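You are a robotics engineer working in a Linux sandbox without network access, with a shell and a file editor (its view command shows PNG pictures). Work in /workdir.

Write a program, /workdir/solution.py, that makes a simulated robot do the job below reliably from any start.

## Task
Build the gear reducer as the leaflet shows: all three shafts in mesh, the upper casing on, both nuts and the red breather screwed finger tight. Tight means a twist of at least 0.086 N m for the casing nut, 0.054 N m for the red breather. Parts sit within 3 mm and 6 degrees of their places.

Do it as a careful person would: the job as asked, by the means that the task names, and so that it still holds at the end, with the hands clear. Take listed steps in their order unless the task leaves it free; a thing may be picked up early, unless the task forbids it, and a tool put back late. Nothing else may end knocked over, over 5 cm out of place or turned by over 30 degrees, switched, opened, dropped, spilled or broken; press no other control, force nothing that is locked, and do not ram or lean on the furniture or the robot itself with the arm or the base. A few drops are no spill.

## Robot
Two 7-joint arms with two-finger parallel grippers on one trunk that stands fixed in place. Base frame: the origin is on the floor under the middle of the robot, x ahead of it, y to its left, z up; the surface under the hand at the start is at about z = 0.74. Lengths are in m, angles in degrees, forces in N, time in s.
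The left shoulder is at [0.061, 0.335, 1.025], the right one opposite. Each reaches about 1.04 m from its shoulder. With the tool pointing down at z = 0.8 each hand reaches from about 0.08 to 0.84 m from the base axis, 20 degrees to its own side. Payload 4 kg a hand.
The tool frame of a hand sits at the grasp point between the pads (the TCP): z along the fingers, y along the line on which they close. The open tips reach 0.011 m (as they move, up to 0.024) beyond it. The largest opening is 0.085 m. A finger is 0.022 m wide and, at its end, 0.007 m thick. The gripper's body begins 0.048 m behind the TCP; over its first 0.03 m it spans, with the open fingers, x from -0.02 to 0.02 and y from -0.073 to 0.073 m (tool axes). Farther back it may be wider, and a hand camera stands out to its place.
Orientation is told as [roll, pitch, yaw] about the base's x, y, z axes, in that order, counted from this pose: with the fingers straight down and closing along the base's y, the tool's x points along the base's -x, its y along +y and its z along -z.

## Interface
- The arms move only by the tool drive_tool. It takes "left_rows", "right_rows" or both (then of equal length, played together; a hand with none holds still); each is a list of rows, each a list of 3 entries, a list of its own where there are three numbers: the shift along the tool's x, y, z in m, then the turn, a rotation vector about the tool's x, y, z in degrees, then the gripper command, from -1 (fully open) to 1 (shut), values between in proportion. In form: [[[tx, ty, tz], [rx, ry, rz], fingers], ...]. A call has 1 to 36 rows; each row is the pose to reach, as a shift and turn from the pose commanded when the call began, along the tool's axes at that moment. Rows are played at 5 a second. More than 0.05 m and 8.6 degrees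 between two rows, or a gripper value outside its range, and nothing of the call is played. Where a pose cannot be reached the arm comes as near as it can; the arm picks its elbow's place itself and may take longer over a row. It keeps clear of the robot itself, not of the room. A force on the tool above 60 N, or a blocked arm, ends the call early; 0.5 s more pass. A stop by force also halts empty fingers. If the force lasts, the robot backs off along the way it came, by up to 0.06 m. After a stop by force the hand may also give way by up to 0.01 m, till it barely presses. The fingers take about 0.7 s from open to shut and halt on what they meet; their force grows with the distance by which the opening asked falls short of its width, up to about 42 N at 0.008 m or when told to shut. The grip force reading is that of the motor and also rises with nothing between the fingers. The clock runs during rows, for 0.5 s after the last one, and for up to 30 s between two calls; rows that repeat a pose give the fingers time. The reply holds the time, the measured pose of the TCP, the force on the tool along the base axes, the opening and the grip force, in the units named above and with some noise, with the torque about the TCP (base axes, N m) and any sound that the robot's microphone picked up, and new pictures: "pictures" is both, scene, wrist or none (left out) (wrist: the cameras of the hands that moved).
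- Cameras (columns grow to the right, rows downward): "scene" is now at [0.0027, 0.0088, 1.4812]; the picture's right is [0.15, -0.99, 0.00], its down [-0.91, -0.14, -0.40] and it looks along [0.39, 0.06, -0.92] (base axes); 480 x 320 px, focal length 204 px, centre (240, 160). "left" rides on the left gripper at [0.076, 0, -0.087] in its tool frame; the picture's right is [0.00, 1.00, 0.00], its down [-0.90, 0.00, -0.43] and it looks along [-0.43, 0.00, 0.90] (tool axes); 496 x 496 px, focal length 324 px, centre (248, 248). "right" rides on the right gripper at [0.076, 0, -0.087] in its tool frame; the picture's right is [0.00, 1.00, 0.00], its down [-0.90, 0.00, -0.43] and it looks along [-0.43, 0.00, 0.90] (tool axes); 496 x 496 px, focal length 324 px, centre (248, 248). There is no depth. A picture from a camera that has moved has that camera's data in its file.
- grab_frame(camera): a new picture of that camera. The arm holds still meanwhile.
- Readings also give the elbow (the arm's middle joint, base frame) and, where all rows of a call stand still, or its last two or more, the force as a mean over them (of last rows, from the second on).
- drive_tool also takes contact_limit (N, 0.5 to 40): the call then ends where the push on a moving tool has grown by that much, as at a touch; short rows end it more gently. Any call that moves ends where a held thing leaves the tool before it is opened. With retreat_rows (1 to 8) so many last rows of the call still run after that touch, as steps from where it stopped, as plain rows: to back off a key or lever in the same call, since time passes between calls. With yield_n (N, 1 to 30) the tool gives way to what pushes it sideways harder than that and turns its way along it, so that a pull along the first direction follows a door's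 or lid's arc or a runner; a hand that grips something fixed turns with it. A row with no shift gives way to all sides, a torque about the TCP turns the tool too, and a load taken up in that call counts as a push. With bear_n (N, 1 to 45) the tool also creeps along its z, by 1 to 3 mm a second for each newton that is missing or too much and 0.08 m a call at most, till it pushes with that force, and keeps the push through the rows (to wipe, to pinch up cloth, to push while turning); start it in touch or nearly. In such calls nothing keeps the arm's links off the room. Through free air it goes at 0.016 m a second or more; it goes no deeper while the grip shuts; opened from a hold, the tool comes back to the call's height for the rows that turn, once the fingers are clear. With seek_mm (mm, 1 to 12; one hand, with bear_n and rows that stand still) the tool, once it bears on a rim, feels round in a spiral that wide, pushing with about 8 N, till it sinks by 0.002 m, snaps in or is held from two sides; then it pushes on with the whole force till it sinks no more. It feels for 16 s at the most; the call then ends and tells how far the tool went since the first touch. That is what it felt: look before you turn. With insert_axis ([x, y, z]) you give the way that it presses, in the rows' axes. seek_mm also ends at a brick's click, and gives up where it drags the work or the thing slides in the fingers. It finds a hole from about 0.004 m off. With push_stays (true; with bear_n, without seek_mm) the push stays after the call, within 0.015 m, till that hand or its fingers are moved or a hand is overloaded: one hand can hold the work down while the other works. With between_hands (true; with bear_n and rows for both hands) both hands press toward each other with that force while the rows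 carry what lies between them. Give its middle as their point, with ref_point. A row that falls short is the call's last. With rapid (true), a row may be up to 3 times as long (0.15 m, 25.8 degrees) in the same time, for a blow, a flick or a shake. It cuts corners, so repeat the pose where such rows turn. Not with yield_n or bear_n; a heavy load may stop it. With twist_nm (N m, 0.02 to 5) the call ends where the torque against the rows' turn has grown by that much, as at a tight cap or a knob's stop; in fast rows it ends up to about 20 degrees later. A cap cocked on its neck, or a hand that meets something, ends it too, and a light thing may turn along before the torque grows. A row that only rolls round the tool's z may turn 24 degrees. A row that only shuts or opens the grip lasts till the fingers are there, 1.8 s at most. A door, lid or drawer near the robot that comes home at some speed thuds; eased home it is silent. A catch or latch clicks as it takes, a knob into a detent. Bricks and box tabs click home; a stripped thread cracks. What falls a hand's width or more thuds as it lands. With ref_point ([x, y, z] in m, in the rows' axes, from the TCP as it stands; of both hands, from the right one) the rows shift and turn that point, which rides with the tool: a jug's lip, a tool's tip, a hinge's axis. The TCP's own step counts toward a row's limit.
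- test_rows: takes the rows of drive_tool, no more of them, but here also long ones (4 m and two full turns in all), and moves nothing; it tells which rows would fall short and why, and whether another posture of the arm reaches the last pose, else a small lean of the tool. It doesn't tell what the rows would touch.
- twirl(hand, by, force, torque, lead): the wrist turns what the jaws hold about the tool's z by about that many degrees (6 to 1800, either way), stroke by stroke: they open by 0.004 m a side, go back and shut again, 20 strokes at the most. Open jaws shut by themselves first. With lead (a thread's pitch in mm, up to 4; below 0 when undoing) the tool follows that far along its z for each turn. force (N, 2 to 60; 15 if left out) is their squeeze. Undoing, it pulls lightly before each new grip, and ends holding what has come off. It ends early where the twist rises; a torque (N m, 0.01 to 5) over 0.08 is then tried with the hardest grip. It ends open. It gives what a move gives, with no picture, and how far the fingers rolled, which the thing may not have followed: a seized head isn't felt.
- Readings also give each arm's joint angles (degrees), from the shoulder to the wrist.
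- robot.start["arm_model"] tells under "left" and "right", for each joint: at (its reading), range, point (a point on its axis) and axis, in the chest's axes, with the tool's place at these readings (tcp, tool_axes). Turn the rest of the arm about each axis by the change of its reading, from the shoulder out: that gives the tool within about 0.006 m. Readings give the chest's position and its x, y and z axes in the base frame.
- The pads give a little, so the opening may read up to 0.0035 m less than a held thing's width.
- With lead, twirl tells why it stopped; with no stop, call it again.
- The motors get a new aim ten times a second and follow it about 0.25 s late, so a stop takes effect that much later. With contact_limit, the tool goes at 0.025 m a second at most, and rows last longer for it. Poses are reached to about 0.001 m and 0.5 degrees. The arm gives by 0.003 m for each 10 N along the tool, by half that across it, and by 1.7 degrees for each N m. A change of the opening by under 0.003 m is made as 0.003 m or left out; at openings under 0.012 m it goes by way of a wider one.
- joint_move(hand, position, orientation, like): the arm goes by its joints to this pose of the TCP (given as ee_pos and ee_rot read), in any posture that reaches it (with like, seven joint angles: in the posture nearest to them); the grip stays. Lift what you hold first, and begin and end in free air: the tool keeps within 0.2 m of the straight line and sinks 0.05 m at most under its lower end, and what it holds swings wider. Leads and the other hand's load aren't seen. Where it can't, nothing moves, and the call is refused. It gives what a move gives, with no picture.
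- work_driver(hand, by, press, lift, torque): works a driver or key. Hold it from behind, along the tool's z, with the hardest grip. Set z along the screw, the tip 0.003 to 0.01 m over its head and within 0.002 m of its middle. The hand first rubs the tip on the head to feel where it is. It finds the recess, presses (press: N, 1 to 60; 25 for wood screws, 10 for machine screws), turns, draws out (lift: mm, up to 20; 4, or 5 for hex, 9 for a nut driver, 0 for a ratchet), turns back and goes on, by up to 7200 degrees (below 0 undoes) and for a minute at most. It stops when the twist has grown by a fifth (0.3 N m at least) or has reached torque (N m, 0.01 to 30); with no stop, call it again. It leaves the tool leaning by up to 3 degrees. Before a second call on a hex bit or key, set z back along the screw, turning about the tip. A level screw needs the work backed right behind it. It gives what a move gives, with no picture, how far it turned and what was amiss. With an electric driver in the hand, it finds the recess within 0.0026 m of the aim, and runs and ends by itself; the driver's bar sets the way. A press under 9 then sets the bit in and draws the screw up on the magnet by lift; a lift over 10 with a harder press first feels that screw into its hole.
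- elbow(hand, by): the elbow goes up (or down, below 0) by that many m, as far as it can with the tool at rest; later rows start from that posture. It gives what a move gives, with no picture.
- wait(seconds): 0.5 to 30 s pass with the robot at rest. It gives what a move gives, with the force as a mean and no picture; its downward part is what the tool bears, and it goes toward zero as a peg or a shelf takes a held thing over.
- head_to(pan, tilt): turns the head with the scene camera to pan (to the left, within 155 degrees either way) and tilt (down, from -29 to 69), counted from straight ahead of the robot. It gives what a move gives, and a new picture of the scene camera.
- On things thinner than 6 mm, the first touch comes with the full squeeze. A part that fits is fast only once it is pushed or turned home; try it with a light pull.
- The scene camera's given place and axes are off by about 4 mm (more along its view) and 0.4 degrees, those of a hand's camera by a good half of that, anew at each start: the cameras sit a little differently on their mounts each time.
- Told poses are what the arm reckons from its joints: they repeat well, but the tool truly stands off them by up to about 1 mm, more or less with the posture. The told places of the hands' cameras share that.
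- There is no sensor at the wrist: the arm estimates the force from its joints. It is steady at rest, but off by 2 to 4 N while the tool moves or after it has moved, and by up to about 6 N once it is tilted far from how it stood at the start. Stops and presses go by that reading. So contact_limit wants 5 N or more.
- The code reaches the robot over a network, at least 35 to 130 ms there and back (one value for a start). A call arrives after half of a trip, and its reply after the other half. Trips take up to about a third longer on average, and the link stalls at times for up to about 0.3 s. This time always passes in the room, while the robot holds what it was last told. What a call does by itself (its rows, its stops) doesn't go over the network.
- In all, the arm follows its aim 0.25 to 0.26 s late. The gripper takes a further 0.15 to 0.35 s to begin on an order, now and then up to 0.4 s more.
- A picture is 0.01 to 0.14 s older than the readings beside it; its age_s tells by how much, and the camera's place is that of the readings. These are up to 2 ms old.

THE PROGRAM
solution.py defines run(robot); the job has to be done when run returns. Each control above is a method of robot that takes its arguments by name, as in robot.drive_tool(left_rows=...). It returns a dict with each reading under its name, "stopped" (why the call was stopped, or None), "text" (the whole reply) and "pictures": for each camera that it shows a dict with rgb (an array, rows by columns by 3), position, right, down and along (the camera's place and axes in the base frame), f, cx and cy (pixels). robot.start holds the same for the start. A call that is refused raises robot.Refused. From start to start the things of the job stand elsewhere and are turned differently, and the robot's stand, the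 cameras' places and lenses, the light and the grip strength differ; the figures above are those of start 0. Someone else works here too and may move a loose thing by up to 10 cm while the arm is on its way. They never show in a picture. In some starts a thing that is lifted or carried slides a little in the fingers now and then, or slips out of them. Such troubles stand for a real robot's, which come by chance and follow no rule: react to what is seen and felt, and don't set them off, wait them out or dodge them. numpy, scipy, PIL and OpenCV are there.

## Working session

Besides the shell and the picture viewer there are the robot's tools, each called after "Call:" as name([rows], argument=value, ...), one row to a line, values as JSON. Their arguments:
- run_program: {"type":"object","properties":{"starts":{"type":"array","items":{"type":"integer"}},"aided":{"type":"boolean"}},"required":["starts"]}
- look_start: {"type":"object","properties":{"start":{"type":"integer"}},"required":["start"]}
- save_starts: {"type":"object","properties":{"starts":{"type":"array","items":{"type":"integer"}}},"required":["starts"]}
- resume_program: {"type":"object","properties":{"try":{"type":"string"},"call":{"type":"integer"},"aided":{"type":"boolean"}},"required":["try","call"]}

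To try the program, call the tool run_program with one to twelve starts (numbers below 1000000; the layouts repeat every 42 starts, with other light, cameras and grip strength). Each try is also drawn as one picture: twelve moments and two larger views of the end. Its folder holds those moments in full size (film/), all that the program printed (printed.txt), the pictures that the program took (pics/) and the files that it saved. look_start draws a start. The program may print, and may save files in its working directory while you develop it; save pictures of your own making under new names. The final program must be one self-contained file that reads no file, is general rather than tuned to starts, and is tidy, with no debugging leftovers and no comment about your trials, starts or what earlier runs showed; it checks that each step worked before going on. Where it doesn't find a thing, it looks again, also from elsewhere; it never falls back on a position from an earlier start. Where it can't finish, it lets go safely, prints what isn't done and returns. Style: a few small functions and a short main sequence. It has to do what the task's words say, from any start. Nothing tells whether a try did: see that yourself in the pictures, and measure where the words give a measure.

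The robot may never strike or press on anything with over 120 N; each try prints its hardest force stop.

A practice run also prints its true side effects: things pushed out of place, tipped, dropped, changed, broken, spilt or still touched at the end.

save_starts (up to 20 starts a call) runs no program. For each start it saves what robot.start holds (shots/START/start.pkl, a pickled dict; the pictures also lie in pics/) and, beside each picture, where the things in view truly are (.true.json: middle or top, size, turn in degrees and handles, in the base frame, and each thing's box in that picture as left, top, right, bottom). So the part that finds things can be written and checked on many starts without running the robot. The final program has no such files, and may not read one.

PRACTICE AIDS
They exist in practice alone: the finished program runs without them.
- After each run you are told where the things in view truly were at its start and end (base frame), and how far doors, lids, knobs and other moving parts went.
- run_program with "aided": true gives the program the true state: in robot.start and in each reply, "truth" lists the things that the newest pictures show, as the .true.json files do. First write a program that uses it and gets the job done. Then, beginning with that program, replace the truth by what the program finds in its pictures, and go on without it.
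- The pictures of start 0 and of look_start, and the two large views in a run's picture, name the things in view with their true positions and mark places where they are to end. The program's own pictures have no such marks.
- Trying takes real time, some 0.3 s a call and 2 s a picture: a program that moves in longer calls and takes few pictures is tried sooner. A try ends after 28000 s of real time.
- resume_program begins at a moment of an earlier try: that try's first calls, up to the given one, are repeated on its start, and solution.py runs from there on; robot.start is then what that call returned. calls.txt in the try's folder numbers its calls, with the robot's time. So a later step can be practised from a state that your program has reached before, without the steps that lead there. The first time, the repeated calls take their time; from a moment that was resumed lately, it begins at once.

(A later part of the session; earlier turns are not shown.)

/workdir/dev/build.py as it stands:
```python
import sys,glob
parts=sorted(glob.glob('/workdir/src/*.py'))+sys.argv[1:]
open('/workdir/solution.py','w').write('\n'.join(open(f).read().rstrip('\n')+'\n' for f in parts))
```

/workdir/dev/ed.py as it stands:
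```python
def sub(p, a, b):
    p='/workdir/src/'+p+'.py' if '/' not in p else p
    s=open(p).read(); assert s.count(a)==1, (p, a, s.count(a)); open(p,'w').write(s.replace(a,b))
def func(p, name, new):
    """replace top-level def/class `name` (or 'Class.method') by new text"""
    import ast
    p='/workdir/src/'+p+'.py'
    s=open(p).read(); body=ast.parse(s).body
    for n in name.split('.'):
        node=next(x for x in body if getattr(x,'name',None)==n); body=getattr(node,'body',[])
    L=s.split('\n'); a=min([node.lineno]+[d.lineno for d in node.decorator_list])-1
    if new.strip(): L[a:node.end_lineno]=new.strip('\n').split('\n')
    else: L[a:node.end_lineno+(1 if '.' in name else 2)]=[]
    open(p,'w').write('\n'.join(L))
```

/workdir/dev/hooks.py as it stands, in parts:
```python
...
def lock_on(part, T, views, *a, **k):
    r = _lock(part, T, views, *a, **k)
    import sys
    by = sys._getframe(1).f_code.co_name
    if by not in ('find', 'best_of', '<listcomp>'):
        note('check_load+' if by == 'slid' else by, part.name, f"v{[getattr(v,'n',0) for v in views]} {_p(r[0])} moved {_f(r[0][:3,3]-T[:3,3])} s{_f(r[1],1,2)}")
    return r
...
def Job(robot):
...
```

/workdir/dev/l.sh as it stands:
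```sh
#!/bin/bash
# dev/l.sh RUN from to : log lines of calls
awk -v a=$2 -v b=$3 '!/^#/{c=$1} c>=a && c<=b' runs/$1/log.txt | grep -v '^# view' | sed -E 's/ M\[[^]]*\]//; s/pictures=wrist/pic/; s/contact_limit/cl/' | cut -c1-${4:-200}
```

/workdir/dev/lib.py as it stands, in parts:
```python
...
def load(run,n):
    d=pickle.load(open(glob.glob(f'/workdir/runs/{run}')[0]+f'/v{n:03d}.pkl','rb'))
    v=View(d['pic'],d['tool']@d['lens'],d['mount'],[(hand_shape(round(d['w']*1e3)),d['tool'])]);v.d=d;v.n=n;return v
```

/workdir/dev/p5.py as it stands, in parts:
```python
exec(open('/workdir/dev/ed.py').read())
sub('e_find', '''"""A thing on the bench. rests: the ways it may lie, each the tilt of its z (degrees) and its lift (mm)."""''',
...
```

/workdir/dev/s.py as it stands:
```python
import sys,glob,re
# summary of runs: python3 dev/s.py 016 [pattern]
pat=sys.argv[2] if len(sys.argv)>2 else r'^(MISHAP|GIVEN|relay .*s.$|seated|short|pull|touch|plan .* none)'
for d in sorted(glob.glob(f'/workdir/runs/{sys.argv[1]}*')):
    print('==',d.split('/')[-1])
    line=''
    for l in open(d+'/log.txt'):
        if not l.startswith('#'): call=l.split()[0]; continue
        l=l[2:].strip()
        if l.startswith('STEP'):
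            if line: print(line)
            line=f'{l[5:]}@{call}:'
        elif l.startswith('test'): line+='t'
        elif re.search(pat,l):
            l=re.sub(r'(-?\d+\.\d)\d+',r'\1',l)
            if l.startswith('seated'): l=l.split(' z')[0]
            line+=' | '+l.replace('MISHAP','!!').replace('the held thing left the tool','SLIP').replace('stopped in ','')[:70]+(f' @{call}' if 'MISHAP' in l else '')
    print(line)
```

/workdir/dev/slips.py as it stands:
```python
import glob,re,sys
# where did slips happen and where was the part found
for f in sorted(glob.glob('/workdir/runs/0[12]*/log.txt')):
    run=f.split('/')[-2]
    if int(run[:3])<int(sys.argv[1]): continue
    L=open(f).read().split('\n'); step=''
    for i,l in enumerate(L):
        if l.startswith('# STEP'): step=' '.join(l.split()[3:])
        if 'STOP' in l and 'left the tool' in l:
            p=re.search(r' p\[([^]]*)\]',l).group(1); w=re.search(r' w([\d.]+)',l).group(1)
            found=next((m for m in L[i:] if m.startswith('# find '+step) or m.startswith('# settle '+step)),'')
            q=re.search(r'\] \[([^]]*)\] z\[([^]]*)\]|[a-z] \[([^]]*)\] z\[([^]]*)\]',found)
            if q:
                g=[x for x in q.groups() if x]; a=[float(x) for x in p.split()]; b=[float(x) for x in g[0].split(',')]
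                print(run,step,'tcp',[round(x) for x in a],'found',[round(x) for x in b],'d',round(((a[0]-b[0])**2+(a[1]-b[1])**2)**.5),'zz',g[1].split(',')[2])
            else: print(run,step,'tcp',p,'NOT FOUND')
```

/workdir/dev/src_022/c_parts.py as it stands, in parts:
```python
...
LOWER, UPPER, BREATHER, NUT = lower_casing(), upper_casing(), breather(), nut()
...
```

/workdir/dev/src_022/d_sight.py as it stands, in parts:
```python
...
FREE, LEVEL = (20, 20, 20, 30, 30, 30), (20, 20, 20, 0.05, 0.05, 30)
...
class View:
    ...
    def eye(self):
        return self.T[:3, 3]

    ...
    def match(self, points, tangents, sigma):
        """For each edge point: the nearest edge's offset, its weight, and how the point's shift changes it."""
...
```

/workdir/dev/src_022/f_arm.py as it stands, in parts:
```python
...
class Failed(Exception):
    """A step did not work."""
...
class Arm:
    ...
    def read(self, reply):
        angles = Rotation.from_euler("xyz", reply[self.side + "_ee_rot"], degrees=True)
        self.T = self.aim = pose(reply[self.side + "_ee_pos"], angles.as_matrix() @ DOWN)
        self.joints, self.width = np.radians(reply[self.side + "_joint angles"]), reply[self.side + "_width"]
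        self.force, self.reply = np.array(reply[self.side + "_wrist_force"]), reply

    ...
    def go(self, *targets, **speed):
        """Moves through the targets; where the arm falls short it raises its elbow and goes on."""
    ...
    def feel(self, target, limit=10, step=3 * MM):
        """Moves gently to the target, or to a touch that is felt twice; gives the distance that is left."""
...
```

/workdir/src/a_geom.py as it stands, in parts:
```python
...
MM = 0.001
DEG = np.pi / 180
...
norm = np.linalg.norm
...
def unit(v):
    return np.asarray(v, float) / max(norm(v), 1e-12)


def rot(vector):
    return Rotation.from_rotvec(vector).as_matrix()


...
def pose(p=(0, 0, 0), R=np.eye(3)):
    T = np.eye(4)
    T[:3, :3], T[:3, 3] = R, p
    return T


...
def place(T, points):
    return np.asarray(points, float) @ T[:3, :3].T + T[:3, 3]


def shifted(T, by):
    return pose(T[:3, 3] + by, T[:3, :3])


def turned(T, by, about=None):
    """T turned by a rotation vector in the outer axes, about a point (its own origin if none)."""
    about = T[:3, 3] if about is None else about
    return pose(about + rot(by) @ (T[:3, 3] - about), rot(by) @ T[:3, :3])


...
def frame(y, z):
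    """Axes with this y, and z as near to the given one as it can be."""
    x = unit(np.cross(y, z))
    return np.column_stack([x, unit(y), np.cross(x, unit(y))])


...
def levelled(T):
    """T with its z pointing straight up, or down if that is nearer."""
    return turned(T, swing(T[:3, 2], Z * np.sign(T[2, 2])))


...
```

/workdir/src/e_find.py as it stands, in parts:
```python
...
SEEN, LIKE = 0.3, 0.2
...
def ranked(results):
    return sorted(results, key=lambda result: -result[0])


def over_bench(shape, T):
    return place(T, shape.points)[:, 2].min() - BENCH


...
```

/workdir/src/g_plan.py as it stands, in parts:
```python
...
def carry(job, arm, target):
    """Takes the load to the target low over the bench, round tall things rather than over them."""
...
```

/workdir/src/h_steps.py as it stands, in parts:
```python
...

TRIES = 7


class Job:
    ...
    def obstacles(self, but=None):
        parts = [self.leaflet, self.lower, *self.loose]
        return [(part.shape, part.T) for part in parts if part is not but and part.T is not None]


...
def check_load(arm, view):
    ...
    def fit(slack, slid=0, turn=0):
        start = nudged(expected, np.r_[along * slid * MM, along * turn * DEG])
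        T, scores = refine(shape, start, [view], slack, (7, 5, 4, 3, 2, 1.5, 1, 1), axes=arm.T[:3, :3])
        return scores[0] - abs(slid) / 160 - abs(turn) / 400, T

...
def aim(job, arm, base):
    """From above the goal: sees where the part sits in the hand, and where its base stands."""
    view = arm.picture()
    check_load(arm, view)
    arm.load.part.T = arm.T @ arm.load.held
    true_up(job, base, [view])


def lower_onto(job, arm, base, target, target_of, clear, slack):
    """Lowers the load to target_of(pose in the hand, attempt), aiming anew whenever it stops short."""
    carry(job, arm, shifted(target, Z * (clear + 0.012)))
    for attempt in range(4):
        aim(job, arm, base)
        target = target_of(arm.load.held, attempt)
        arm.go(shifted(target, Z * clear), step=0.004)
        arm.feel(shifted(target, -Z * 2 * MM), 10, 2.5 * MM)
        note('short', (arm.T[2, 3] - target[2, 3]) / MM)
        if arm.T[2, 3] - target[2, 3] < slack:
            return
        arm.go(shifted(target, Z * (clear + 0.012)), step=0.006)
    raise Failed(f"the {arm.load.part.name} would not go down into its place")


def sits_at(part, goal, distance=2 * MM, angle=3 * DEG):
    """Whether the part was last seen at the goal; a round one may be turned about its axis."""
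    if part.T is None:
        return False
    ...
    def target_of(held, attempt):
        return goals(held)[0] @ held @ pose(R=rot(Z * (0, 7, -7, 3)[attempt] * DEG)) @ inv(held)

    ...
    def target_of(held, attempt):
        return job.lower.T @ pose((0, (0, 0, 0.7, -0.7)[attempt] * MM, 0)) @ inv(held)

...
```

View /workdir/dev/m.png

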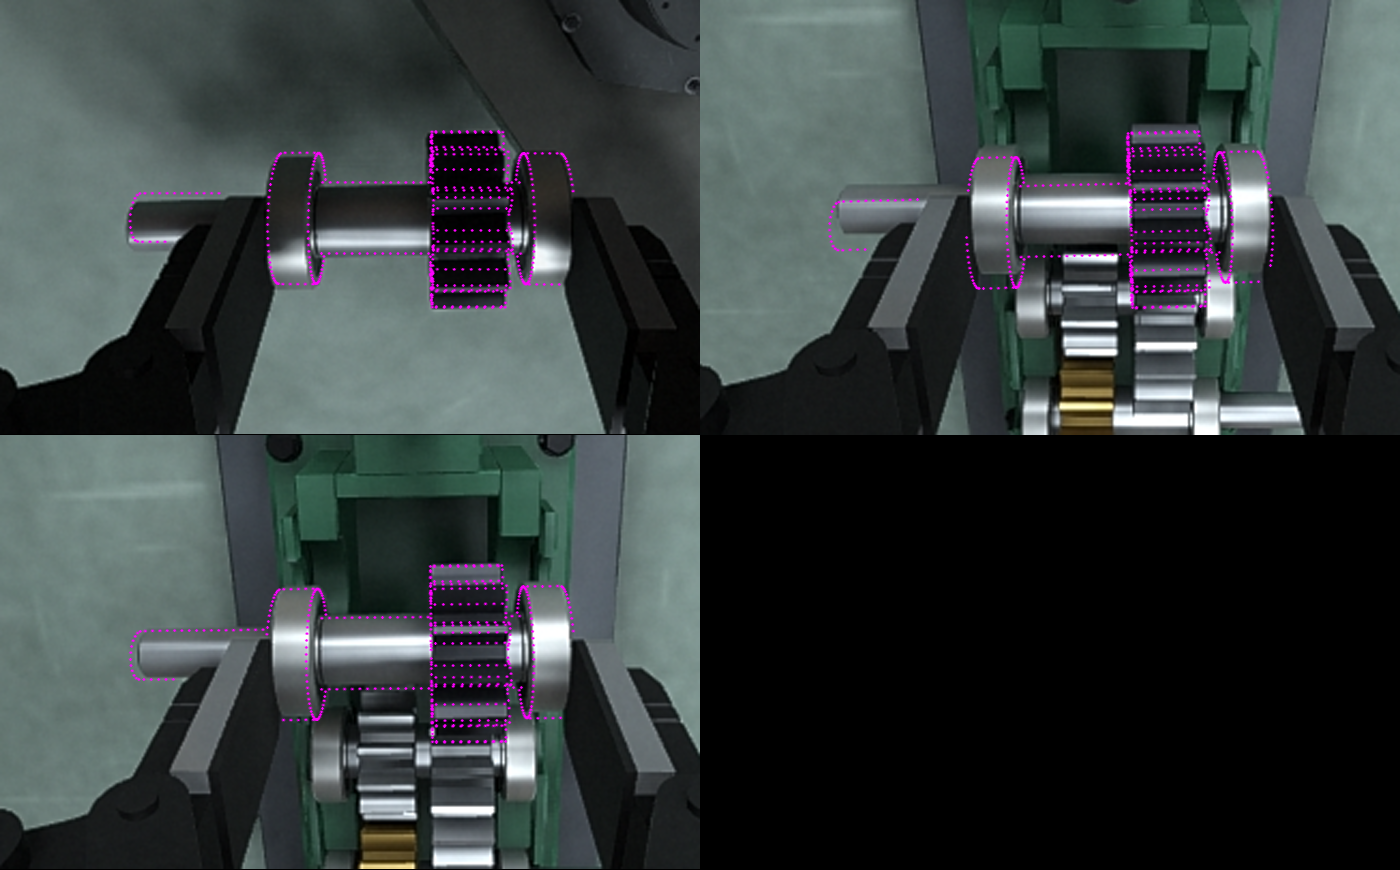

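```bash
cd /workdir && grep -h "^# pull" runs/0[12]*/log.txt | awk '{printf "%.0f\n",$3}' | sort | uniq -c; n=$(awk '!/^#/{c=$1} /^# pull 2/{print c}' runs/026_start53/log.txt); dev/l.sh 026_start53 $((n-6)) $((n+8)) 200 | sed -E 's/ q\[[^]]*\]//; s/ x\[[^]]*\]//'; grep "^# test" runs/026_start56/log.txt | head -3; grep -B3 -m1 "^# test" runs/026_start56/log.txt | cut -c1-200; dev/l.sh 026_start55 414 432 170 | grep '^#'; dev/l.sh 026_start54 767 781 170 | tail -12
```

```text
      1 3
      3 4
      2 5
     77 6
      1 7
500 1272.5 r D 28 p[531.1 -21.4 895.3] r[-0.1 0.2 -73.6] F[2.7 0.7 1.2] w19.7 g27.7   
# carry  [5.9s]
501 1273.4 r D 1 pic p[531.1 -21.4 895.5] r[0.0 0.2 -73.6] F[2.7 0.9 1.2] w19.7 g27.2   
# check_load BREATHER v[117] [531.6, -22.0, 868.9] z[-0.008, 0.007, 1.0] moved [-0.0, 0.0, 0.0] [-0.1, 0.0, 0.2] s[0.55]
# true_up UPPER v[117] [531.3, -7.6, 793.5] z[0.0, 0.0, 1.0] moved [0.3, -0.1, -0.6] [-0.0, 0.0, 0.1] s[0.63]
502 1275.3 r D 6 p[530.8 -21.0 878.8] r[-0.1 0.2 -73.6] F[2.4 0.1 0.4] w19.7 g27.5   
503 1276.8 r D 6 cl=7 p[531.3 -21.2 875.1] r[-0.5 -0.2 -73.7] F[3.6 -2.0 1.7] w19.7 g27.9 STOP stopped in row 5 (right hand): the force on the tool changed by as 
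504 1278.3 r D 3 cl=7 p[530.9 -21.3 875.2] r[0.4 -0.3 -73.8] F[4.7 -0.2 2.1] w19.7 g27.4 STOP stopped in row 3 (right hand): the force on the tool changed by as m
# touch 0.2907643157235018
505 1283.0 r D 16 bear_n=5 p[531.7 -21.6 875.1] r[0.0 -0.7 136.4] F[0.2 -0.9 4.4] w19.7 g27.8   
# turned 0.19076431572351282
506 1285.0 r D 7 cl=6 p[531.4 -21.5 878.5] r[0.1 -0.6 136.4] F[2.4 0.4 1.0] w19.7 g27.6   
# pull 2.619160170741802
507 1286.1 r D 2 p[531.3 -21.8 875.0] r[0.0 -0.7 136.4] F[0.9 1.2 5.9] w19.7 g27.4   
508 1288.1 r D 3 p[531.3 -21.8 875.0] r[0.1 -0.6 136.4] F[2.3 2.0 2.0] w31.7 g0.1   
509 1289.1 r D 2 p[531.4 -21.7 871.5] r[0.2 0.1 136.4] F[1.7 0.0 1.5] w31.7 g0.1   
510 1334.3 r twirl hand=right by=540 lead=1.5 torque=0.18 force=20 p[531.0 -21.8 869.4] r[0.9 0.1 136.3] F[1.8 0.2 0.7] w29.5 g0.1  540.0 
511 1335.5 r D 3 p[531.0 -21.8 869.2] r[0.9 0.1 136.3] F[1.9 0.2 0.9] w29.5 g0.1   
512 1336.7 r D 3 p[531.2 -21.6 871.6] r[0.2 0.1 136.3] F[3.7 0.4 -0.6] w29.5 g0.1   
513 1381.7 r twirl hand=right by=540 lead=1.5 torque=0.18 force=20 p[531.2 -21.6 869.1] r[0.3 -0.1 135.8] F[0.8 0.2 -0.3] w29.5 g0.0  540.0 
514 1382.9 r D 3 p[531.2 -21.7 869.1] r[0.3 -0.1 135.8] F[0.9 0.2 -0.3] w29.5 g0.1   
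# test left hand would fall short: row 11, 12, 13, 14, 15 (row 11: the arm would meet the other arm; short by 0.098 m and 12.0 degrees; a
# test left hand would fall short: row 11, 12, 13, 14, 15 (row 11: the arm would meet the other arm; short by 0.098 m and 12.0 degrees; a
# test left hand would fall short: row 11, 12, 13, 14, 15 (row 11: the arm would meet the other arm; short by 0.096 m and 8.0 degrees; an
# view 119
# settle red breather v[118, 119] [250.1, -259.0, 749.7] z[-0.91, -0.406, 0.084] x[0.305, -0.792, -0.529] moved [-0.5, -0.3, 0.0] s[0.62, 0.61]
483 1188.6 r D 15 p[350.2 -620.1 979.4] r[0.0 0.0 -89.9] F[-1.3 -1.1 0.5] M[0.02 -0.13 0.16] w85.3 g0.1 q[-25.0 18.0 26.0 99.0 -9.0 65.0 144.0]   
# test left hand would fall short: row 11, 12, 13, 14, 15 (row 11: the arm would meet the other arm; short by 0.098 m and 12.0 degrees; a
# settle casing nut v[97, 98] [529.3, 141.9, 821.5] z[0.0, 0.0, 1.0] x[0.141, -0.99, -0.0] moved [0.1, -0.2, -0.5] s[0.74, 0.67]
# true_up UPPER v[97, 98] [529.6, 41.7, 794.3] z[-0.0, 0.0, 1.0] x[0.004, -1.0, 0.0] moved [-0.2, -0.5, -0.7] [-0.0, -0.0, -0.2] s[0.47, 0.53]
# seated [-0.2, 0.0, 0.2] z[0.0, 0.0, 1.0] x[0.991, 0.137, -0.0]
# DONE 8 call 414 cpu 8
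# STEP 9 red breather
# settle plug block v[99, 100] [494.5, -280.0, 751.5] z[0.0, -0.0, 1.0] x[0.001, -1.0, -0.0] moved [-0.3, 0.3, 0.0] s[0.83, 0.87]
# settle red breather v[101, 102] [411.5, -83.3, 749.6] z[0.275, -0.96, 0.051] x[0.847, 0.217, -0.485] moved [-0.3, -0.2, -0.0] s[0.56, 0.6]
# plan red breather right grip [419.7, -112.0, 764.2] z[-0.22, 0.768, -0.602] x[0.166, -0.579, -0.799] to [494.7, -266.9, 782.1] z[-0.008, -0.56, -0.828] x[-0.012, -0.828
# reach_for BREATHER v[103] [412.7, -83.0, 749.3] z[0.276, -0.96, 0.05] x[0.849, 0.219, -0.481] moved [1.3, 0.3, -0.3] [0.1, -0.3, 0.1] s[0.09]
# MISHAP the red breather is not where it was
# ENDED 9 call 432 cpu 1
# STEP 10 red breather
# plan casing nut right grip [689.5, -213.5, 766.7] z[0.0, 0.0, -1.0] x[-0.536, -0.844, 0.0] to [579.4, -158.8, 852.2] z[-0.0, 0.0, -1.0] x[0.501, 0.866, 0.0]
775 1387.3 r D 22 p[689.1 -212.4 818.7] r[-0.4 -1.3 110.7] F[1.2 -0.6 0.4] w85.3 g0.1 q[2.0 59.0 -21.0 57.0 18.0 67.0 -89.0]   
776 1389.6 r D 9 p[689.6 -213.7 811.7] r[-0.2 -0.1 57.6] F[2.0 0.8 1.2] w85.3 g0.1 q[7.0 58.0 -8.0 57.0 8.0 65.0 -137.0]   
777 1390.4 r D 1 pic p[689.5 -213.6 811.7] r[-0.2 -0.1 57.7] F[2.1 0.8 1.1] w85.3 g0.0 q[7.0 58.0 -8.0 57.0 8.0 65.0 -137.0]   
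# reach_for NUT v[203] [689.6, -213.3, 744.9] z[0.002, 0.002, 1.0] x[0.844, -0.537, -0.001] moved [0.1, 0.2, 0.1] [-0.1, 0.1, -0.1] s[0.62]
778 1392.2 r D 3 p[689.5 -213.6 811.7] r[-0.2 -0.1 57.7] F[2.0 0.7 1.1] w27.7 g0.0 q[7.0 58.0 -8.0 57.0 8.0 65.0 -137.0]   
779 1393.1 r D 2 p[689.8 -212.6 787.1] r[0.2 0.2 57.7] F[0.5 0.1 0.4] w27.7 g0.0 q[7.0 60.0 -8.0 57.0 8.0 64.0 -137.0]   
780 1395.1 r D 7 cl=10 p[689.9 -213.7 766.1] r[0.3 0.2 57.7] F[1.4 -0.4 2.3] w27.7 g0.1 q[7.0 61.0 -8.0 58.0 8.0 61.0 -137.0]   
781 1396.6 r D 3 p[689.9 -213.7 766.3] r[0.2 0.2 57.7] F[1.4 -0.3 2.4] w0.0 g24.1 q[7.0 61.0 -8.0 58.0 8.0 61.0 -137.0]   
# MISHAP the fingers missed the casing nut
# ENDED 12 call 781 cpu 1
# STEP 13 casing nut
```

```bash
cd /workdir && cat > /tmp/p.py <<'E'
exec(open('/workdir/dev/ed.py').read())
func('h_steps','settle','''
def at_rest(part):
    """The part's pose tipped to the nearest tilt at which it can lie, and the slack and axes that keep it so."""
    tilt, across = np.arccos(np.clip(part.T[2, 2], -1, 1)), unit(np.cross(Z, part.T[:3, 2]))
    rest = min((rest[0] * DEG for rest in part.rests), key=lambda rest: abs(rest - tilt))
    T = turned(part.T, across * (rest - tilt))
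    slack, axes = ([20, 20, 20, 30, 0.3, 30], frame(across, Z)) if np.sin(rest) > 0.1 else (list(LEVEL), np.eye(3))
    if over_bench(part.shape, T) < 4 * MM:
        T, slack[2] = shifted(T, -Z * over_bench(part.shape, T)), 0.05
    return T, slack, axes


def settle(job, part, views):
    """Takes the part's pose from close views, each of which has to show it. A small part is likely to lie at rest."""
    def fit(weight, T, slack, axes):
        T, scores = lock_on(part, T, views, slack, sigmas=FINE, others=job.obstacles(part), axes=axes)
        return weight * scores.mean(), T, scores

    if part.shape is NUT and part.T[2, 2] < 0:
        part.T = part.T @ pose(R=rot(X * np.pi))
    fits = [fit(1.3, *at_rest(part))] if part.shape.radius < 0.04 else []
    if not fits or abs(part.T[2, 2]) < 0.97:
        fits.append(fit(1, part.T, FREE, np.eye(3)))
    _, T, scores = ranked(fits)[0]
    if scores.min() < 0.8 * SEEN or scores.mean() < SEEN:
        part.misses.append(part.T)
        raise Failed(f"the {part.name} is not where it was")
    part.T = shifted(T, -Z * min(over_bench(part.shape, T), 0))
''')
sub('h_steps','slack, (7, 5, 4, 3, 2, 1.5, 1, 1), axes','slack, FINE, axes')
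sub('h_steps','TRIES = 7\n','TRIES = 7\nFINE = (7, 5, 4, 3, 2, 1.5, 1, 1)\n')
func('h_steps','lower_onto','''
def lower_onto(job, arm, base, target, target_of, clear, slack):
    """Lowers the load to target_of(pose in the hand, attempt), aiming anew whenever it stops short.

    A load that keeps stopping just short has slid down in the fingers, and is home all the same.
    """
    carry(job, arm, shifted(target, Z * (clear + 0.012)))
    for attempt in range(4):
        aim(job, arm, base)
        target = target_of(arm.load.held, attempt)
        arm.go(shifted(target, Z * clear), step=0.004)
        arm.feel(shifted(target, -Z * 2 * MM), 10, 2.5 * MM)
        note('short', (arm.T[2, 3] - target[2, 3]) / MM)
        if arm.T[2, 3] - target[2, 3] < min(slack + attempt * 1.5 * MM, 6 * MM):
            return
        arm.go(shifted(target, Z * (clear + 0.012)), step=0.006)
    raise Failed(f"the {arm.load.part.name} would not go down into its place")
''')
sub('/workdir/dev/hooks.py',"note('check_load+' if by == 'slid' else by, part.name, f","note('settle' if by == 'fit' else by, part.name, f")
E
python3 /tmp/p.py; cat > dev/t13.py <<'E'
exec(open('/workdir/dev/lib.py').read())
import re
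# replays every settle of a small part with the present code and compares with the truth
def note(*a): pass
st=pickle.load(open('/workdir/runs/026_start43/state1.pkl','rb'))
class R: start=st['start']
job=Job(R); parts=[job.leaflet,job.lower,*job.loose]
_l=lock_on; S=[]
def lock_on(*a,**k):
    r=_l(*a,**k); S.append(round(float(r[1].mean()),2)); return r
for f in sorted(glob.glob(f'/workdir/runs/{sys.argv[1]}/log.txt')):
    run=f.split('/')[-2]; seen=set()
    for l in open(f):
        m=re.match(r'# settle (casing nut|red breather) v\[(\d+), (\d+)\] \[([^]]*)\] z\[([^]]*)\] x\[([^]]*)\]',l)
        if not m or m.group(2) in seen: continue
        seen.add(m.group(2))
        p0,z,x=[np.array(eval(m.group(k))) for k in (4,5,6)]
        if abs(z[2])>0.97: continue
        V=[load(run,int(m.group(k))) for k in (2,3)]
        for p,T in zip(parts,V[1].d['parts']): p.T=T
        part=min([p for p in parts if p.name==m.group(1) and p.T is not None],key=lambda p:norm(p.T[:3,3]-p0/1e3))
        Rm=np.column_stack([x,np.cross(z,x),z]); u,_,vt=np.linalg.svd(Rm); part.T=pose(p0/1e3,u@vt)
        S.clear()
        try: settle(job,part,V)
        except Failed as e: print(run,m.group(2),'FAILED',S); continue
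        mid=place(part.T,(0,0,0.0059 if part is job.breather else 0))
        tr=[np.array(t['centre']) for v in V for t in v.d['truth'] if t['name']==part.name]
        e=min((mid-t for t in tr),key=norm) if tr else np.full(3,np.nan)
        print(run,m.group(2),part.name[:3],'zz',z[2],'->',round(part.T[2,2],2),S,np.round(e*1e3,1))
E
python3 dev/t13.py '02[0346]_*' 2>&1 | head -70
```

```text
Traceback (most recent call last):
  File "/workdir/dev/t13.py", line 11, in <module>
    for f in sorted(glob.glob(f'/workdir/runs/{sys.argv[1]}/log.txt')):
                                               ^^^
NameError: name 'sys' is not defined. Did you forget to import 'sys'?
```

```bash
cd /workdir && sed -i 's/^import re$/import re,sys/' dev/t13.py && python3 dev/t13.py '02[0346]_*' 2>&1 | sed 's/start//' | awk 'NR%1==0' | cut -c1-90 | paste - - | column -t -s$'\t' | head -60
```

```text
bash: column: command not found
```

```bash
cd /workdir && python3 dev/t13.py '02[0346]_*' > /tmp/t13.txt 2>&1; sed 's/start//' /tmp/t13.txt | cut -c1-90 | awk '{k=$1 $3 $5; if(!(k in s)){print}; s[k]=1}' | head -64
```

```text
020_19 75 red zz 0.044 -> 0.06 [0.54, 0.61] [0.5 0.4 1.1]
020_19 99 red zz 0.05 -> 0.06 [0.53, 0.57] [-0.5 -0.1  1.1]
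020_19 123 red zz 0.071 -> 0.07 [0.51, 0.57] [1.1 1.1 1.1]
020_3 110 cas zz 0.031 -> 0.0 [0.49, 0.42] [ 0.7 -2.3  1.2]
020_3 130 cas zz -0.353 -> -0.0 [0.4, 0.32] [ 0.1 -2.4  1.1]
020_3 150 cas zz -0.029 -> -0.0 [0.44, 0.44] [ 0.4 -2.4  1.1]
020_3 170 cas zz -0.095 -> -0.0 [0.39, 0.37] [ 0.5 -2.5  1.1]
020_3 190 cas zz 0.079 -> 0.0 [0.42, 0.41] [ 0.5 -2.2  1.1]
020_3 210 cas zz -0.03 -> 0.0 [0.44, 0.44] [ 0.4 -2.6  1.2]
020_46 138 red zz 0.049 -> 0.07 [0.56, 0.63] [ 0.7 -0.3  1.2]
020_49 95 red zz 0.04 -> 0.06 [0.59, 0.61] [-0.6 -0.6  1.2]
020_49 117 red zz 0.026 -> 0.06 [0.62, 0.64] [-0.5 -0.4  1.2]
020_5 105 red zz 0.085 -> 0.07 [0.56, 0.59] [-0.8 -1.2  1.2]
020_5 109 red zz 0.083 -> 0.07 [0.53, 0.53] [-0.5 -1.3  1.2]
020_5 137 red zz 0.057 -> 0.06 [0.54, 0.55] [-0.3 -0.9  1.2]
020_6 138 red zz 0.067 -> 0.07 [0.53, 0.59] [-0.3  0.3  1.1]
020_6 142 red zz 0.046 -> 0.06 [0.59, 0.66] [0.7 0.1 1.1]
020_6 171 red zz 0.073 -> 0.07 [0.52, 0.6] [0.5 0.3 1.1]
023_3 148 red zz 0.051 -> 0.06 [0.64, 0.65] [ 0.4 -0.3 -0.1]
023_3 172 red zz 0.024 -> 0.06 [0.63, 0.63] [-0.1 -0.1  0. ]
023_3 176 red zz 0.046 -> 0.07 [0.56, 0.59] [-0.1 -0.3  0. ]
023_5 79 red zz 0.082 -> 0.07 [0.58, 0.58] [-0.9 -1.2 -0. ]
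023_5 83 red zz 0.061 -> 0.07 [0.55, 0.55] [-0.8 -1.3 -0. ]
023_50 75 red zz 0.049 -> 0.07 [0.53, 0.54] [0.4 0.5 0.1]
023_50 79 red zz 0.054 -> 0.07 [0.56, 0.57] [ 0.8 -0.5 -0.1]
023_50 103 red zz 0.041 -> 0.06 [0.56, 0.57] [ 0.3  0.2 -0.1]
023_52 75 red zz 0.087 -> 0.07 [0.6, 0.61] [-0.1  0.7 -0.1]
024_48 165 red zz 0.07 -> 0.07 [0.56, 0.56] [-0.4 -0.2 -0. ]
024_48 169 red zz 0.036 -> 0.07 [0.54, 0.55] [ 0.3 -0.2  0. ]
024_48 198 red zz 0.068 -> 0.07 [0.54, 0.55] [ 0.   1.2 -0.1]
024_48 220 red zz 0.08 -> 0.07 [0.54, 0.54] [ 0.3  1.4 -0.1]
024_48 242 red zz 0.074 -> 0.07 [0.55, 0.54] [ 0.2  1.4 -0.1]
024_48 264 red zz 0.069 -> 0.07 [0.55, 0.55] [ 0.1  1.3 -0.1]
024_48 286 red zz 0.065 -> 0.07 [0.55, 0.56] [ 0.2  1.2 -0.1]
024_48 308 red zz 0.073 -> 0.07 [0.55, 0.55] [ 0.3  1.1 -0.1]
026_43 91 cas zz 0.935 -> 1.0 [0.62, 0.59] [ 0.4 -0.6 -0.2]
026_43 112 cas zz 0.941 -> 1.0 [0.63, 0.57] [ 0.2  0.  -0.2]
026_43 133 cas zz 0.936 -> 1.0 [0.63, 0.58] [ 0.4  0.  -0.2]
026_43 154 cas zz 0.932 -> 1.0 [0.65, 0.58] [ 0.4 -0.1 -0.2]
026_43 175 cas zz 0.933 -> 1.0 [0.64, 0.57] [-0.2 -0.3 -0.2]
026_43 196 cas zz 0.939 -> 1.0 [0.65, 0.58] [-0.4  0.4 -0.2]
026_53 104 red zz 0.075 -> 0.07 [0.6, 0.61] [ 0.6 -0.4 -0.1]
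026_53 108 red zz 0.044 -> 0.07 [0.55, 0.59] [1.3 0.2 0.1]
026_54 282 red zz 0.061 -> 0.07 [0.59, 0.6] [-0.4  0.   0. ]
026_54 286 red zz 0.064 -> 0.07 [0.61, 0.62] [ 0.3 -0.5 -0.2]
026_54 310 red zz 0.087 -> 0.07 [0.6, 0.6] [ 0.2 -0.2 -0.1]
026_55 101 red zz 0.051 -> 0.07 [0.58, 0.58] [ 0.1 -1.  -0.1]
026_55 124 red zz 0.069 -> 0.07 [0.56, 0.57] [-0.8 -0.3 -0.1]
026_56 118 red zz 0.084 -> 0.07 [0.61, 0.62] [-0.2 -0.4  0. ]
026_56 122 red zz 0.085 -> 0.07 [0.59, 0.59] [-0.2 -0.5  0. ]
```

```bash
cd /workdir && cat > /tmp/p.py <<'E'
exec(open('/workdir/dev/ed.py').read())
func('h_steps','at_rest','''
def at_rest(part):
    """The part's pose in the nearest of the ways in which it can lie, and the slack that keeps it so."""
    x, y, z = part.T[:3, 2]
    tilt = min((rest[0] * DEG for rest in part.rests), key=lambda tilt: abs(tilt - np.arctan2(np.hypot(x, y), z)))
    T = pose(part.T[:3, 3], rot(Z * np.arctan2(y, x)) @ rot(Y * tilt)) if np.sin(tilt) > 0.1 else levelled(part.T)
    if over_bench(part.shape, T) < 4 * MM:
        return shifted(T, -Z * over_bench(part.shape, T)), (20, 20, 0.05, 0.05, 0.05, 30)
    return T, LEVEL
''')
sub('h_steps','''    def fit(weight, T, slack, axes):
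        T, scores = lock_on(part, T, views, slack, sigmas=FINE, others=job.obstacles(part), axes=axes)''','''    def fit(weight, T, slack):
        T, scores = lock_on(part, T, views, slack, sigmas=FINE, others=job.obstacles(part))''')
sub('h_steps','fit(1, part.T, FREE, np.eye(3))','fit(1, part.T, FREE)')
E
python3 /tmp/p.py; python3 dev/t13.py '02[06]_*' > /tmp/t13.txt 2>&1; sed 's/start//' /tmp/t13.txt | cut -c1-90 | awk 'NR%2==0' | head -24; python3 dev/build.py dev/hooks.py
```

```text
020_19 99 red zz 0.05 -> 0.07 [0.57, 0.57] [-0.4  0.  -0.2]
020_3 110 cas zz 0.031 -> 0.0 [0.44, 0.42] [ 0.7 -2.6  1.2]
020_3 150 cas zz -0.029 -> 0.0 [0.41, 0.44] [ 0.5 -2.8  1.2]
020_3 190 cas zz 0.079 -> -0.0 [0.39, 0.41] [ 0.5 -2.6  1.2]
020_46 138 red zz 0.049 -> 0.07 [0.61, 0.63] [ 0.7 -0.6 -0.2]
020_49 117 red zz 0.026 -> 0.07 [0.63, 0.64] [-0.6 -0.7 -0.2]
020_5 109 red zz 0.083 -> 0.07 [0.52, 0.53] [-0.6 -1.6 -0.2]
020_6 138 red zz 0.067 -> 0.07 [0.58, 0.59] [-0.3  0.2 -0.2]
020_6 171 red zz 0.073 -> 0.07 [0.59, 0.6] [ 0.4  0.2 -0.2]
026_43 112 cas zz 0.941 -> 1.0 [0.63, 0.57] [ 0.2  0.  -0.2]
026_43 154 cas zz 0.932 -> 1.0 [0.65, 0.58] [ 0.4 -0.1 -0.2]
026_43 196 cas zz 0.939 -> 1.0 [0.65, 0.58] [-0.4  0.4 -0.2]
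026_53 108 red zz 0.044 -> 0.07 [0.55, 0.59] [ 1.3  0.2 -0.2]
026_54 286 red zz 0.064 -> 0.07 [0.61, 0.62] [ 0.3 -0.5 -0.2]
026_55 101 red zz 0.051 -> 0.07 [0.58, 0.58] [ 0.1 -1.1 -0.2]
026_56 118 red zz 0.084 -> 0.07 [0.61, 0.62] [-0.2 -0.5 -0.1]
```

Call:
run_program(starts=[57,58,59,60,61,62], aided=true)

```text
start 57: the program ran to its end; ended at 1510 s after 842 calls; force stops 0; side effects: gr middle on the floor; picture: runs/027_start57/film.png
truly, at the start (base frame, m): output shaft middle [0.394, 0.076, 0.762], turned 128.0 degrees; countershaft middle [0.667, 0.471, 0.772], turned 108.0 degrees; pinion shaft middle [0.679, 0.379, 0.782], turned -119.0 degrees; upper casing middle [0.656, -0.283, 0.764], turned -66.0 degrees; casing nut middle [0.437, -0.136, 0.745], turned 28.0 degrees; casing nut middle [0.678, -0.095, 0.745], turned 179.0 degrees; red breather middle [0.429, -0.245, 0.75], turned -24.0 degrees; shaft rest middle [0.653, 0.304, 0.758], turned -119.0 degrees; plug block middle [0.495, -0.28, 0.746], turned -90.0 degrees
truly, at the end (base frame, m): output shaft middle [0.545, 0.005, 0.794], turned -90.0 degrees; pinion shaft middle [0.679, 0.379, 0.782], turned -119.0 degrees; upper casing middle [0.656, -0.283, 0.764], turned -66.0 degrees; red breather middle [0.429, -0.245, 0.75], turned -24.0 degrees; plug block middle [0.495, -0.28, 0.746], turned -90.0 degrees
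the left arm: stopped in row 12 (left hand): the held thing left the tool
the countershaft was not found
the countershaft was not found
the countershaft was not found
the countershaft was not found
the countershaft was not found
the countershaft was not found
Not done: countershaft, pinion shaft, upper casing, casing nut, casing nut, red breather

start 58: the program ran to its end; ended at 1697 s after 689 calls; force stops 0; side effects: none; picture: runs/027_start58/film.png
truly, at the start (base frame, m): output shaft middle [0.643, -0.039, 0.762], turned -133.0 degrees; countershaft middle [0.597, 0.113, 0.772], turned 55.0 degrees; pinion shaft middle [0.437, 0.309, 0.782], turned -77.0 degrees; upper casing middle [0.626, -0.31, 0.764], turned 64.0 degrees; casing nut middle [0.506, -0.371, 0.745], turned 9.0 degrees; casing nut middle [0.379, -0.132, 0.745], turned 8.0 degrees; red breather middle [0.492, -0.243, 0.75], turned -13.0 degrees; plug block middle [0.445, -0.38, 0.746], turned -90.0 degrees; shaft rest middle [0.468, 0.236, 0.758], turned -77.0 degrees
truly, at the end (base frame, m): upper casing middle [0.48, -0.058, 0.818], turned -90.0 degrees; red breather middle [0.48, -0.072, 0.848], turned -66.0 degrees; plug block middle [0.445, -0.38, 0.746], turned -90.0 degrees
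the right arm: stopped in row 15 (right hand): the held thing left the tool
the right arm: stopped in row 4 (right hand): the held thing left the tool
the right arm: stopped in row 12 (right hand): the held thing left the tool
The gear reducer is built.

start 59: the program ran to its end; ended at 1572 s after 598 calls; force stops 0; side effects: none; picture: runs/027_start59/film.png
truly, at the start (base frame, m): output shaft middle [0.718, 0.05, 0.762], turned 68.0 degrees; countershaft middle [0.666, 0.403, 0.772], turned -49.0 degrees; pinion shaft middle [0.555, 0.3, 0.782], turned -69.0 degrees; upper casing middle [0.639, -0.406, 0.764], turned -85.0 degrees; casing nut middle [0.449, 0.093, 0.745], turned 3.0 degrees; casing nut middle [0.419, -0.057, 0.745], turned 66.0 degrees; red breather middle [0.573, -0.241, 0.75], turned 65.0 degrees; shaft rest middle [0.595, 0.232, 0.758], turned -69.0 degrees; plug block middle [0.545, -0.38, 0.746], turned -90.0 degrees
truly, at the end (base frame, m): upper casing middle [0.58, -0.058, 0.818], turned -90.0 degrees; plug block middle [0.545, -0.38, 0.746], turned -90.0 degrees
the right arm: stopped in row 15 (right hand): the held thing left the tool
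the red breather has shifted in the fingers
The gear reducer is built.

start 60: the program ran to its end; ended at 1266 s after 474 calls; force stops 0; side effects: none; picture: runs/027_start60/film.png
truly, at the start (base frame, m): output shaft middle [0.58, 0.162, 0.762], turned -139.0 degrees; countershaft middle [0.295, 0.078, 0.772], turned 21.0 degrees; pinion shaft middle [0.425, 0.477, 0.782], turned -105.0 degrees; upper casing middle [0.493, -0.193, 0.764], turned -88.0 degrees; casing nut middle [0.663, -0.1, 0.745], turned 47.0 degrees; casing nut middle [0.586, 0.086, 0.745], turned 14.0 degrees; red breather middle [0.272, -0.035, 0.75], turned -103.0 degrees; shaft rest middle [0.418, 0.398, 0.758], turned -105.0 degrees; plug block middle [0.395, -0.23, 0.746], turned -90.0 degrees; leaflet middle [0.759, 0.18, 0.873], turned -85.0 degrees
truly, at the end (base frame, m): output shaft middle [0.445, 0.055, 0.794], turned -90.0 degrees; pinion shaft middle [0.417, 0.145, 0.794], turned -90.0 degrees; upper casing middle [0.43, 0.092, 0.818], turned -90.0 degrees; casing nut middle [0.43, 0.192, 0.821], turned 96.0 degrees; casing nut middle [0.43, -0.008, 0.821], turned 38.0 degrees; red breather middle [0.43, 0.078, 0.848], turned -41.0 degrees; shaft rest middle [0.418, 0.398, 0.758], turned -105.0 degrees
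the upper casing is not where it was
The gear reducer is built.

start 61: the program ran to its end; ended at 1490 s after 576 calls; force stops 0; side effects: none; picture: runs/027_start61/film.png
truly, at the start (base frame, m): output shaft middle [0.473, 0.188, 0.762], turned -149.0 degrees; countershaft middle [0.716, 0.312, 0.772], turned -176.0 degrees; pinion shaft middle [0.608, 0.404, 0.782], turned -95.0 degrees; upper casing middle [0.73, -0.346, 0.764], turned 101.0 degrees; casing nut middle [0.618, -0.123, 0.745], turned -14.0 degrees; casing nut middle [0.489, -0.29, 0.745], turned 98.0 degrees; red breather middle [0.718, 0.06, 0.75], turned -77.0 degrees; shaft rest middle [0.614, 0.325, 0.758], turned -95.0 degrees; plug block middle [0.545, -0.28, 0.746], turned -90.0 degrees
truly, at the end (base frame, m): upper casing middle [0.581, 0.042, 0.818], turned -90.0 degrees; red breather middle [0.581, 0.028, 0.848], turned -124.0 degrees
the left arm: stopped in row 9 (left hand): the held thing left the tool
the left arm: stopped in row 3 (left hand): the held thing left the tool
The gear reducer is built.

start 62: the program ran to its end; ended at 1809 s after 763 calls; force stops 0; side effects: none; picture: runs/027_start62/film.png
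truly, at the start (base frame, m): output shaft middle [0.572, -0.126, 0.762], turned -154.0 degrees; countershaft middle [0.33, 0.205, 0.772], turned -12.0 degrees; pinion shaft middle [0.486, 0.318, 0.782], turned -101.0 degrees; upper casing middle [0.551, -0.322, 0.764], turned -176.0 degrees; casing nut middle [0.527, 0.019, 0.745], turned -6.0 degrees; casing nut middle [0.331, -0.134, 0.745], turned 94.0 degrees; red breather middle [0.54, -0.209, 0.75], turned 59.0 degrees; shaft rest middle [0.485, 0.239, 0.758], turned -101.0 degrees; plug block middle [0.395, -0.38, 0.746], turned -90.0 degrees; leaflet middle [0.762, -0.022, 0.873], turned -93.0 degrees
truly, at the end (base frame, m): upper casing middle [0.43, -0.058, 0.818], turned -90.0 degrees; red breather middle [0.43, -0.072, 0.848], turned -130.0 degrees; plug block middle [0.395, -0.38, 0.746], turned -90.0 degrees
the countershaft is not where it was
the left arm: stopped in row 7 (left hand): the held thing left the tool
the left arm: stopped in row 3 (left hand): the held thing left the tool
no way was found to take the red breather
no way was found to take the red breather
The gear reducer is built.
```

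```bash
cd /workdir; python3 dev/s.py 027 | sed -E 's/ \| seated \[[^]]*\]//g; s/ \| touch [-0-9.]*//; s/ \| pull [56].[0-9]//; s/ \| short -?0.[0-9]//' | grep -v '@[0-9]*:$' | cut -c1-200; python3 dev/slips.py 27; dev/l.sh 027_start57 134 146 230 | sed -E 's/ q\[[^]]*\]//'
```

```text
== 027_start57
3 countershaft@124: | !! the left arm: row 12 (left hand): SLIP @144
4 countershaft@144: | !! the countershaft was not found @263
5 countershaft@263: | !! the countershaft was not found @377
6 countershaft@377: | !! the countershaft was not found @493
7 countershaft@493: | !! the countershaft was not found @609
8 countershaft@609: | !! the countershaft was not found @723
9 countershaft@723: | !! the countershaft was not found @839
== 027_start58
8 red breather@314: | short 1.4 | !! the right arm: row 15 (right hand): SLIP @364
9 red breather@364: | plan red breather none | !! the right arm: row 4 (right hand): SLIP @445
10 red breather@445: | plan red breather none | !! the right arm: row 12 (right hand): SLIP @528
11 red breather@528: | plan red breather none | relay red breather [10.2s] | short 1.3
== 027_start59
2 output shaft@95: | !! the right arm: row 15 (right hand): SLIP @113
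9 red breather@398: | plan red breather none | relay red breather [10.2s] | !! the red breather has shifted in the fingers @449
== 027_start60
5 upper casing@187: | !! the upper casing is not where it was @194
9 red breather@378:ttttttttttttttttt
== 027_start61
2 output shaft@95: | !! the left arm: row 9 (left hand): SLIP @112
4 countershaft@206: | !! the left arm: row 3 (left hand): SLIP @220
10 red breather@470: | plan red breather none | relay red breather [11.9s]
== 027_start62
2 output shaft@95: | short 1.0
3 countershaft@124: | !! the countershaft is not where it was @131
4 countershaft@131: | !! the left arm: row 7 (left hand): SLIP @208
5 countershaft@208: | plan countershaft none | relay countershaft [7.3s] | !! the left arm: row 3 (left hand): SLIP @306
11 red breather@554: | plan red breather none | !! no way was found to take the red breather @589
12 red breather@589: | plan red breather none | !! no way was found to take the red breather @653
027_start57 countershaft tcp 491.0 88.5 870.8 NOT FOUND
027_start58 red breather tcp [390, -72, 838] found [389, -52, 750] d 20 zz  0.075
027_start58 red breather tcp [399, -48, 788] found [388, -54, 749] d 12 zz  0.07
027_start58 red breather tcp [435, -220, 801] found [392, -184, 750] d 56 zz  0.075
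027_start59 output shaft tcp [710, -32, 812] found [719, -26, 771] d 11 zz  0.006
027_start61 output shaft tcp [462, 62, 812] found [478, 204, 768] d 143 zz  0.41
027_start61 countershaft tcp [717, 311, 813] found [718, 319, 772] d 8 zz  0.011
027_start62 countershaft tcp [301, 11, 816] found [308, 0, 769] d 13 zz  -1.0
027_start62 countershaft tcp [488, 456, 812] found [501, 426, 766] d 34 zz  0.55
134 234.8 l elbow hand=left by=0.2 p[667.1 471.8 842.9] r[0.1 -0.2 -72.1] F[-1.2 0.7 -0.3] w85.1 g0.1   
135 235.6 l D 1 pic p[666.9 471.9 842.9] r[0.0 -0.2 -72.1] F[-1.1 0.7 -0.2] w85.1 g0.2   
# reach_for COUNTER v[40] [667.8, 470.9, 772.7] z[-0.954, -0.301, 0.001] x[0.034, -0.11, -0.993] moved [0.9, -0.8, 0.4] [-1.5, -0.5, -0.3] s[0.58]
136 237.1 l D 3 p[667.0 471.9 842.9] r[0.0 -0.2 -72.1] F[-1.2 0.6 -0.3] w67.1 g0.1   
137 238.1 l D 2 p[666.3 472.4 817.8] r[-0.1 -1.5 -72.5] F[-0.8 0.0 0.7] w67.1 g0.1   
138 240.0 l D 7 cl=10 p[667.6 471.6 798.2] r[-0.1 -1.5 -72.5] F[0.2 0.2 -0.9] w67.1 g0.0   
139 241.6 l D 3 p[667.4 471.6 798.4] r[-0.1 -1.5 -72.5] F[0.2 -0.2 -1.4] w56.1 g32.9   
140 242.9 l D 4 p[667.7 471.3 812.2] r[-0.1 -1.5 -72.5] F[-0.3 -0.7 -6.9] w56.1 g32.2   
141 243.7 l D 1 pic p[667.7 471.4 812.6] r[-0.1 -1.5 -72.5] F[-0.6 -0.7 -7.0] w56.1 g32.4   
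# check_load COUNTER v[41] [668.4, 470.4, 786.9] z[-0.952, -0.307, 0.001] x[0.038, -0.122, -0.992] moved [0.2, -0.3, -0.0] [-0.7, -0.2, 0.4] s[0.62]
143 257.6 l D 24 p[489.8 202.3 850.4] r[0.0 0.1 129.6] F[-0.5 0.6 -6.6] w56.1 g32.6   
144 260.7 l D 18 p[491.0 88.5 870.8] r[0.0 0.0 90.2] F[0.6 0.1 -1.3] w3.3 g1.0 STOP stopped in row 12 (left hand): the held thing left the tool; the commanded pose is now the measured one  hea
# carry FAILED the left arm: stopped in row 12 (left hand): the held thing left the tool
# MISHAP the left arm: stopped in row 12 (left hand): the held thing left the tool
# ENDED 3 call 144 cpu 10
# STEP 4 countershaft
145 261.7 l wait seconds=0.5 p[490.9 88.5 870.6] r[0.1 -0.1 90.2] F[0.7 0.0 -1.0] w0.0 g25.1   heard: thud
146 263.2 l D 3 p[490.9 88.5 870.6] r[0.1 -0.1 90.2] F[0.7 0.1 -1.1] w10.8 g0.1   
```

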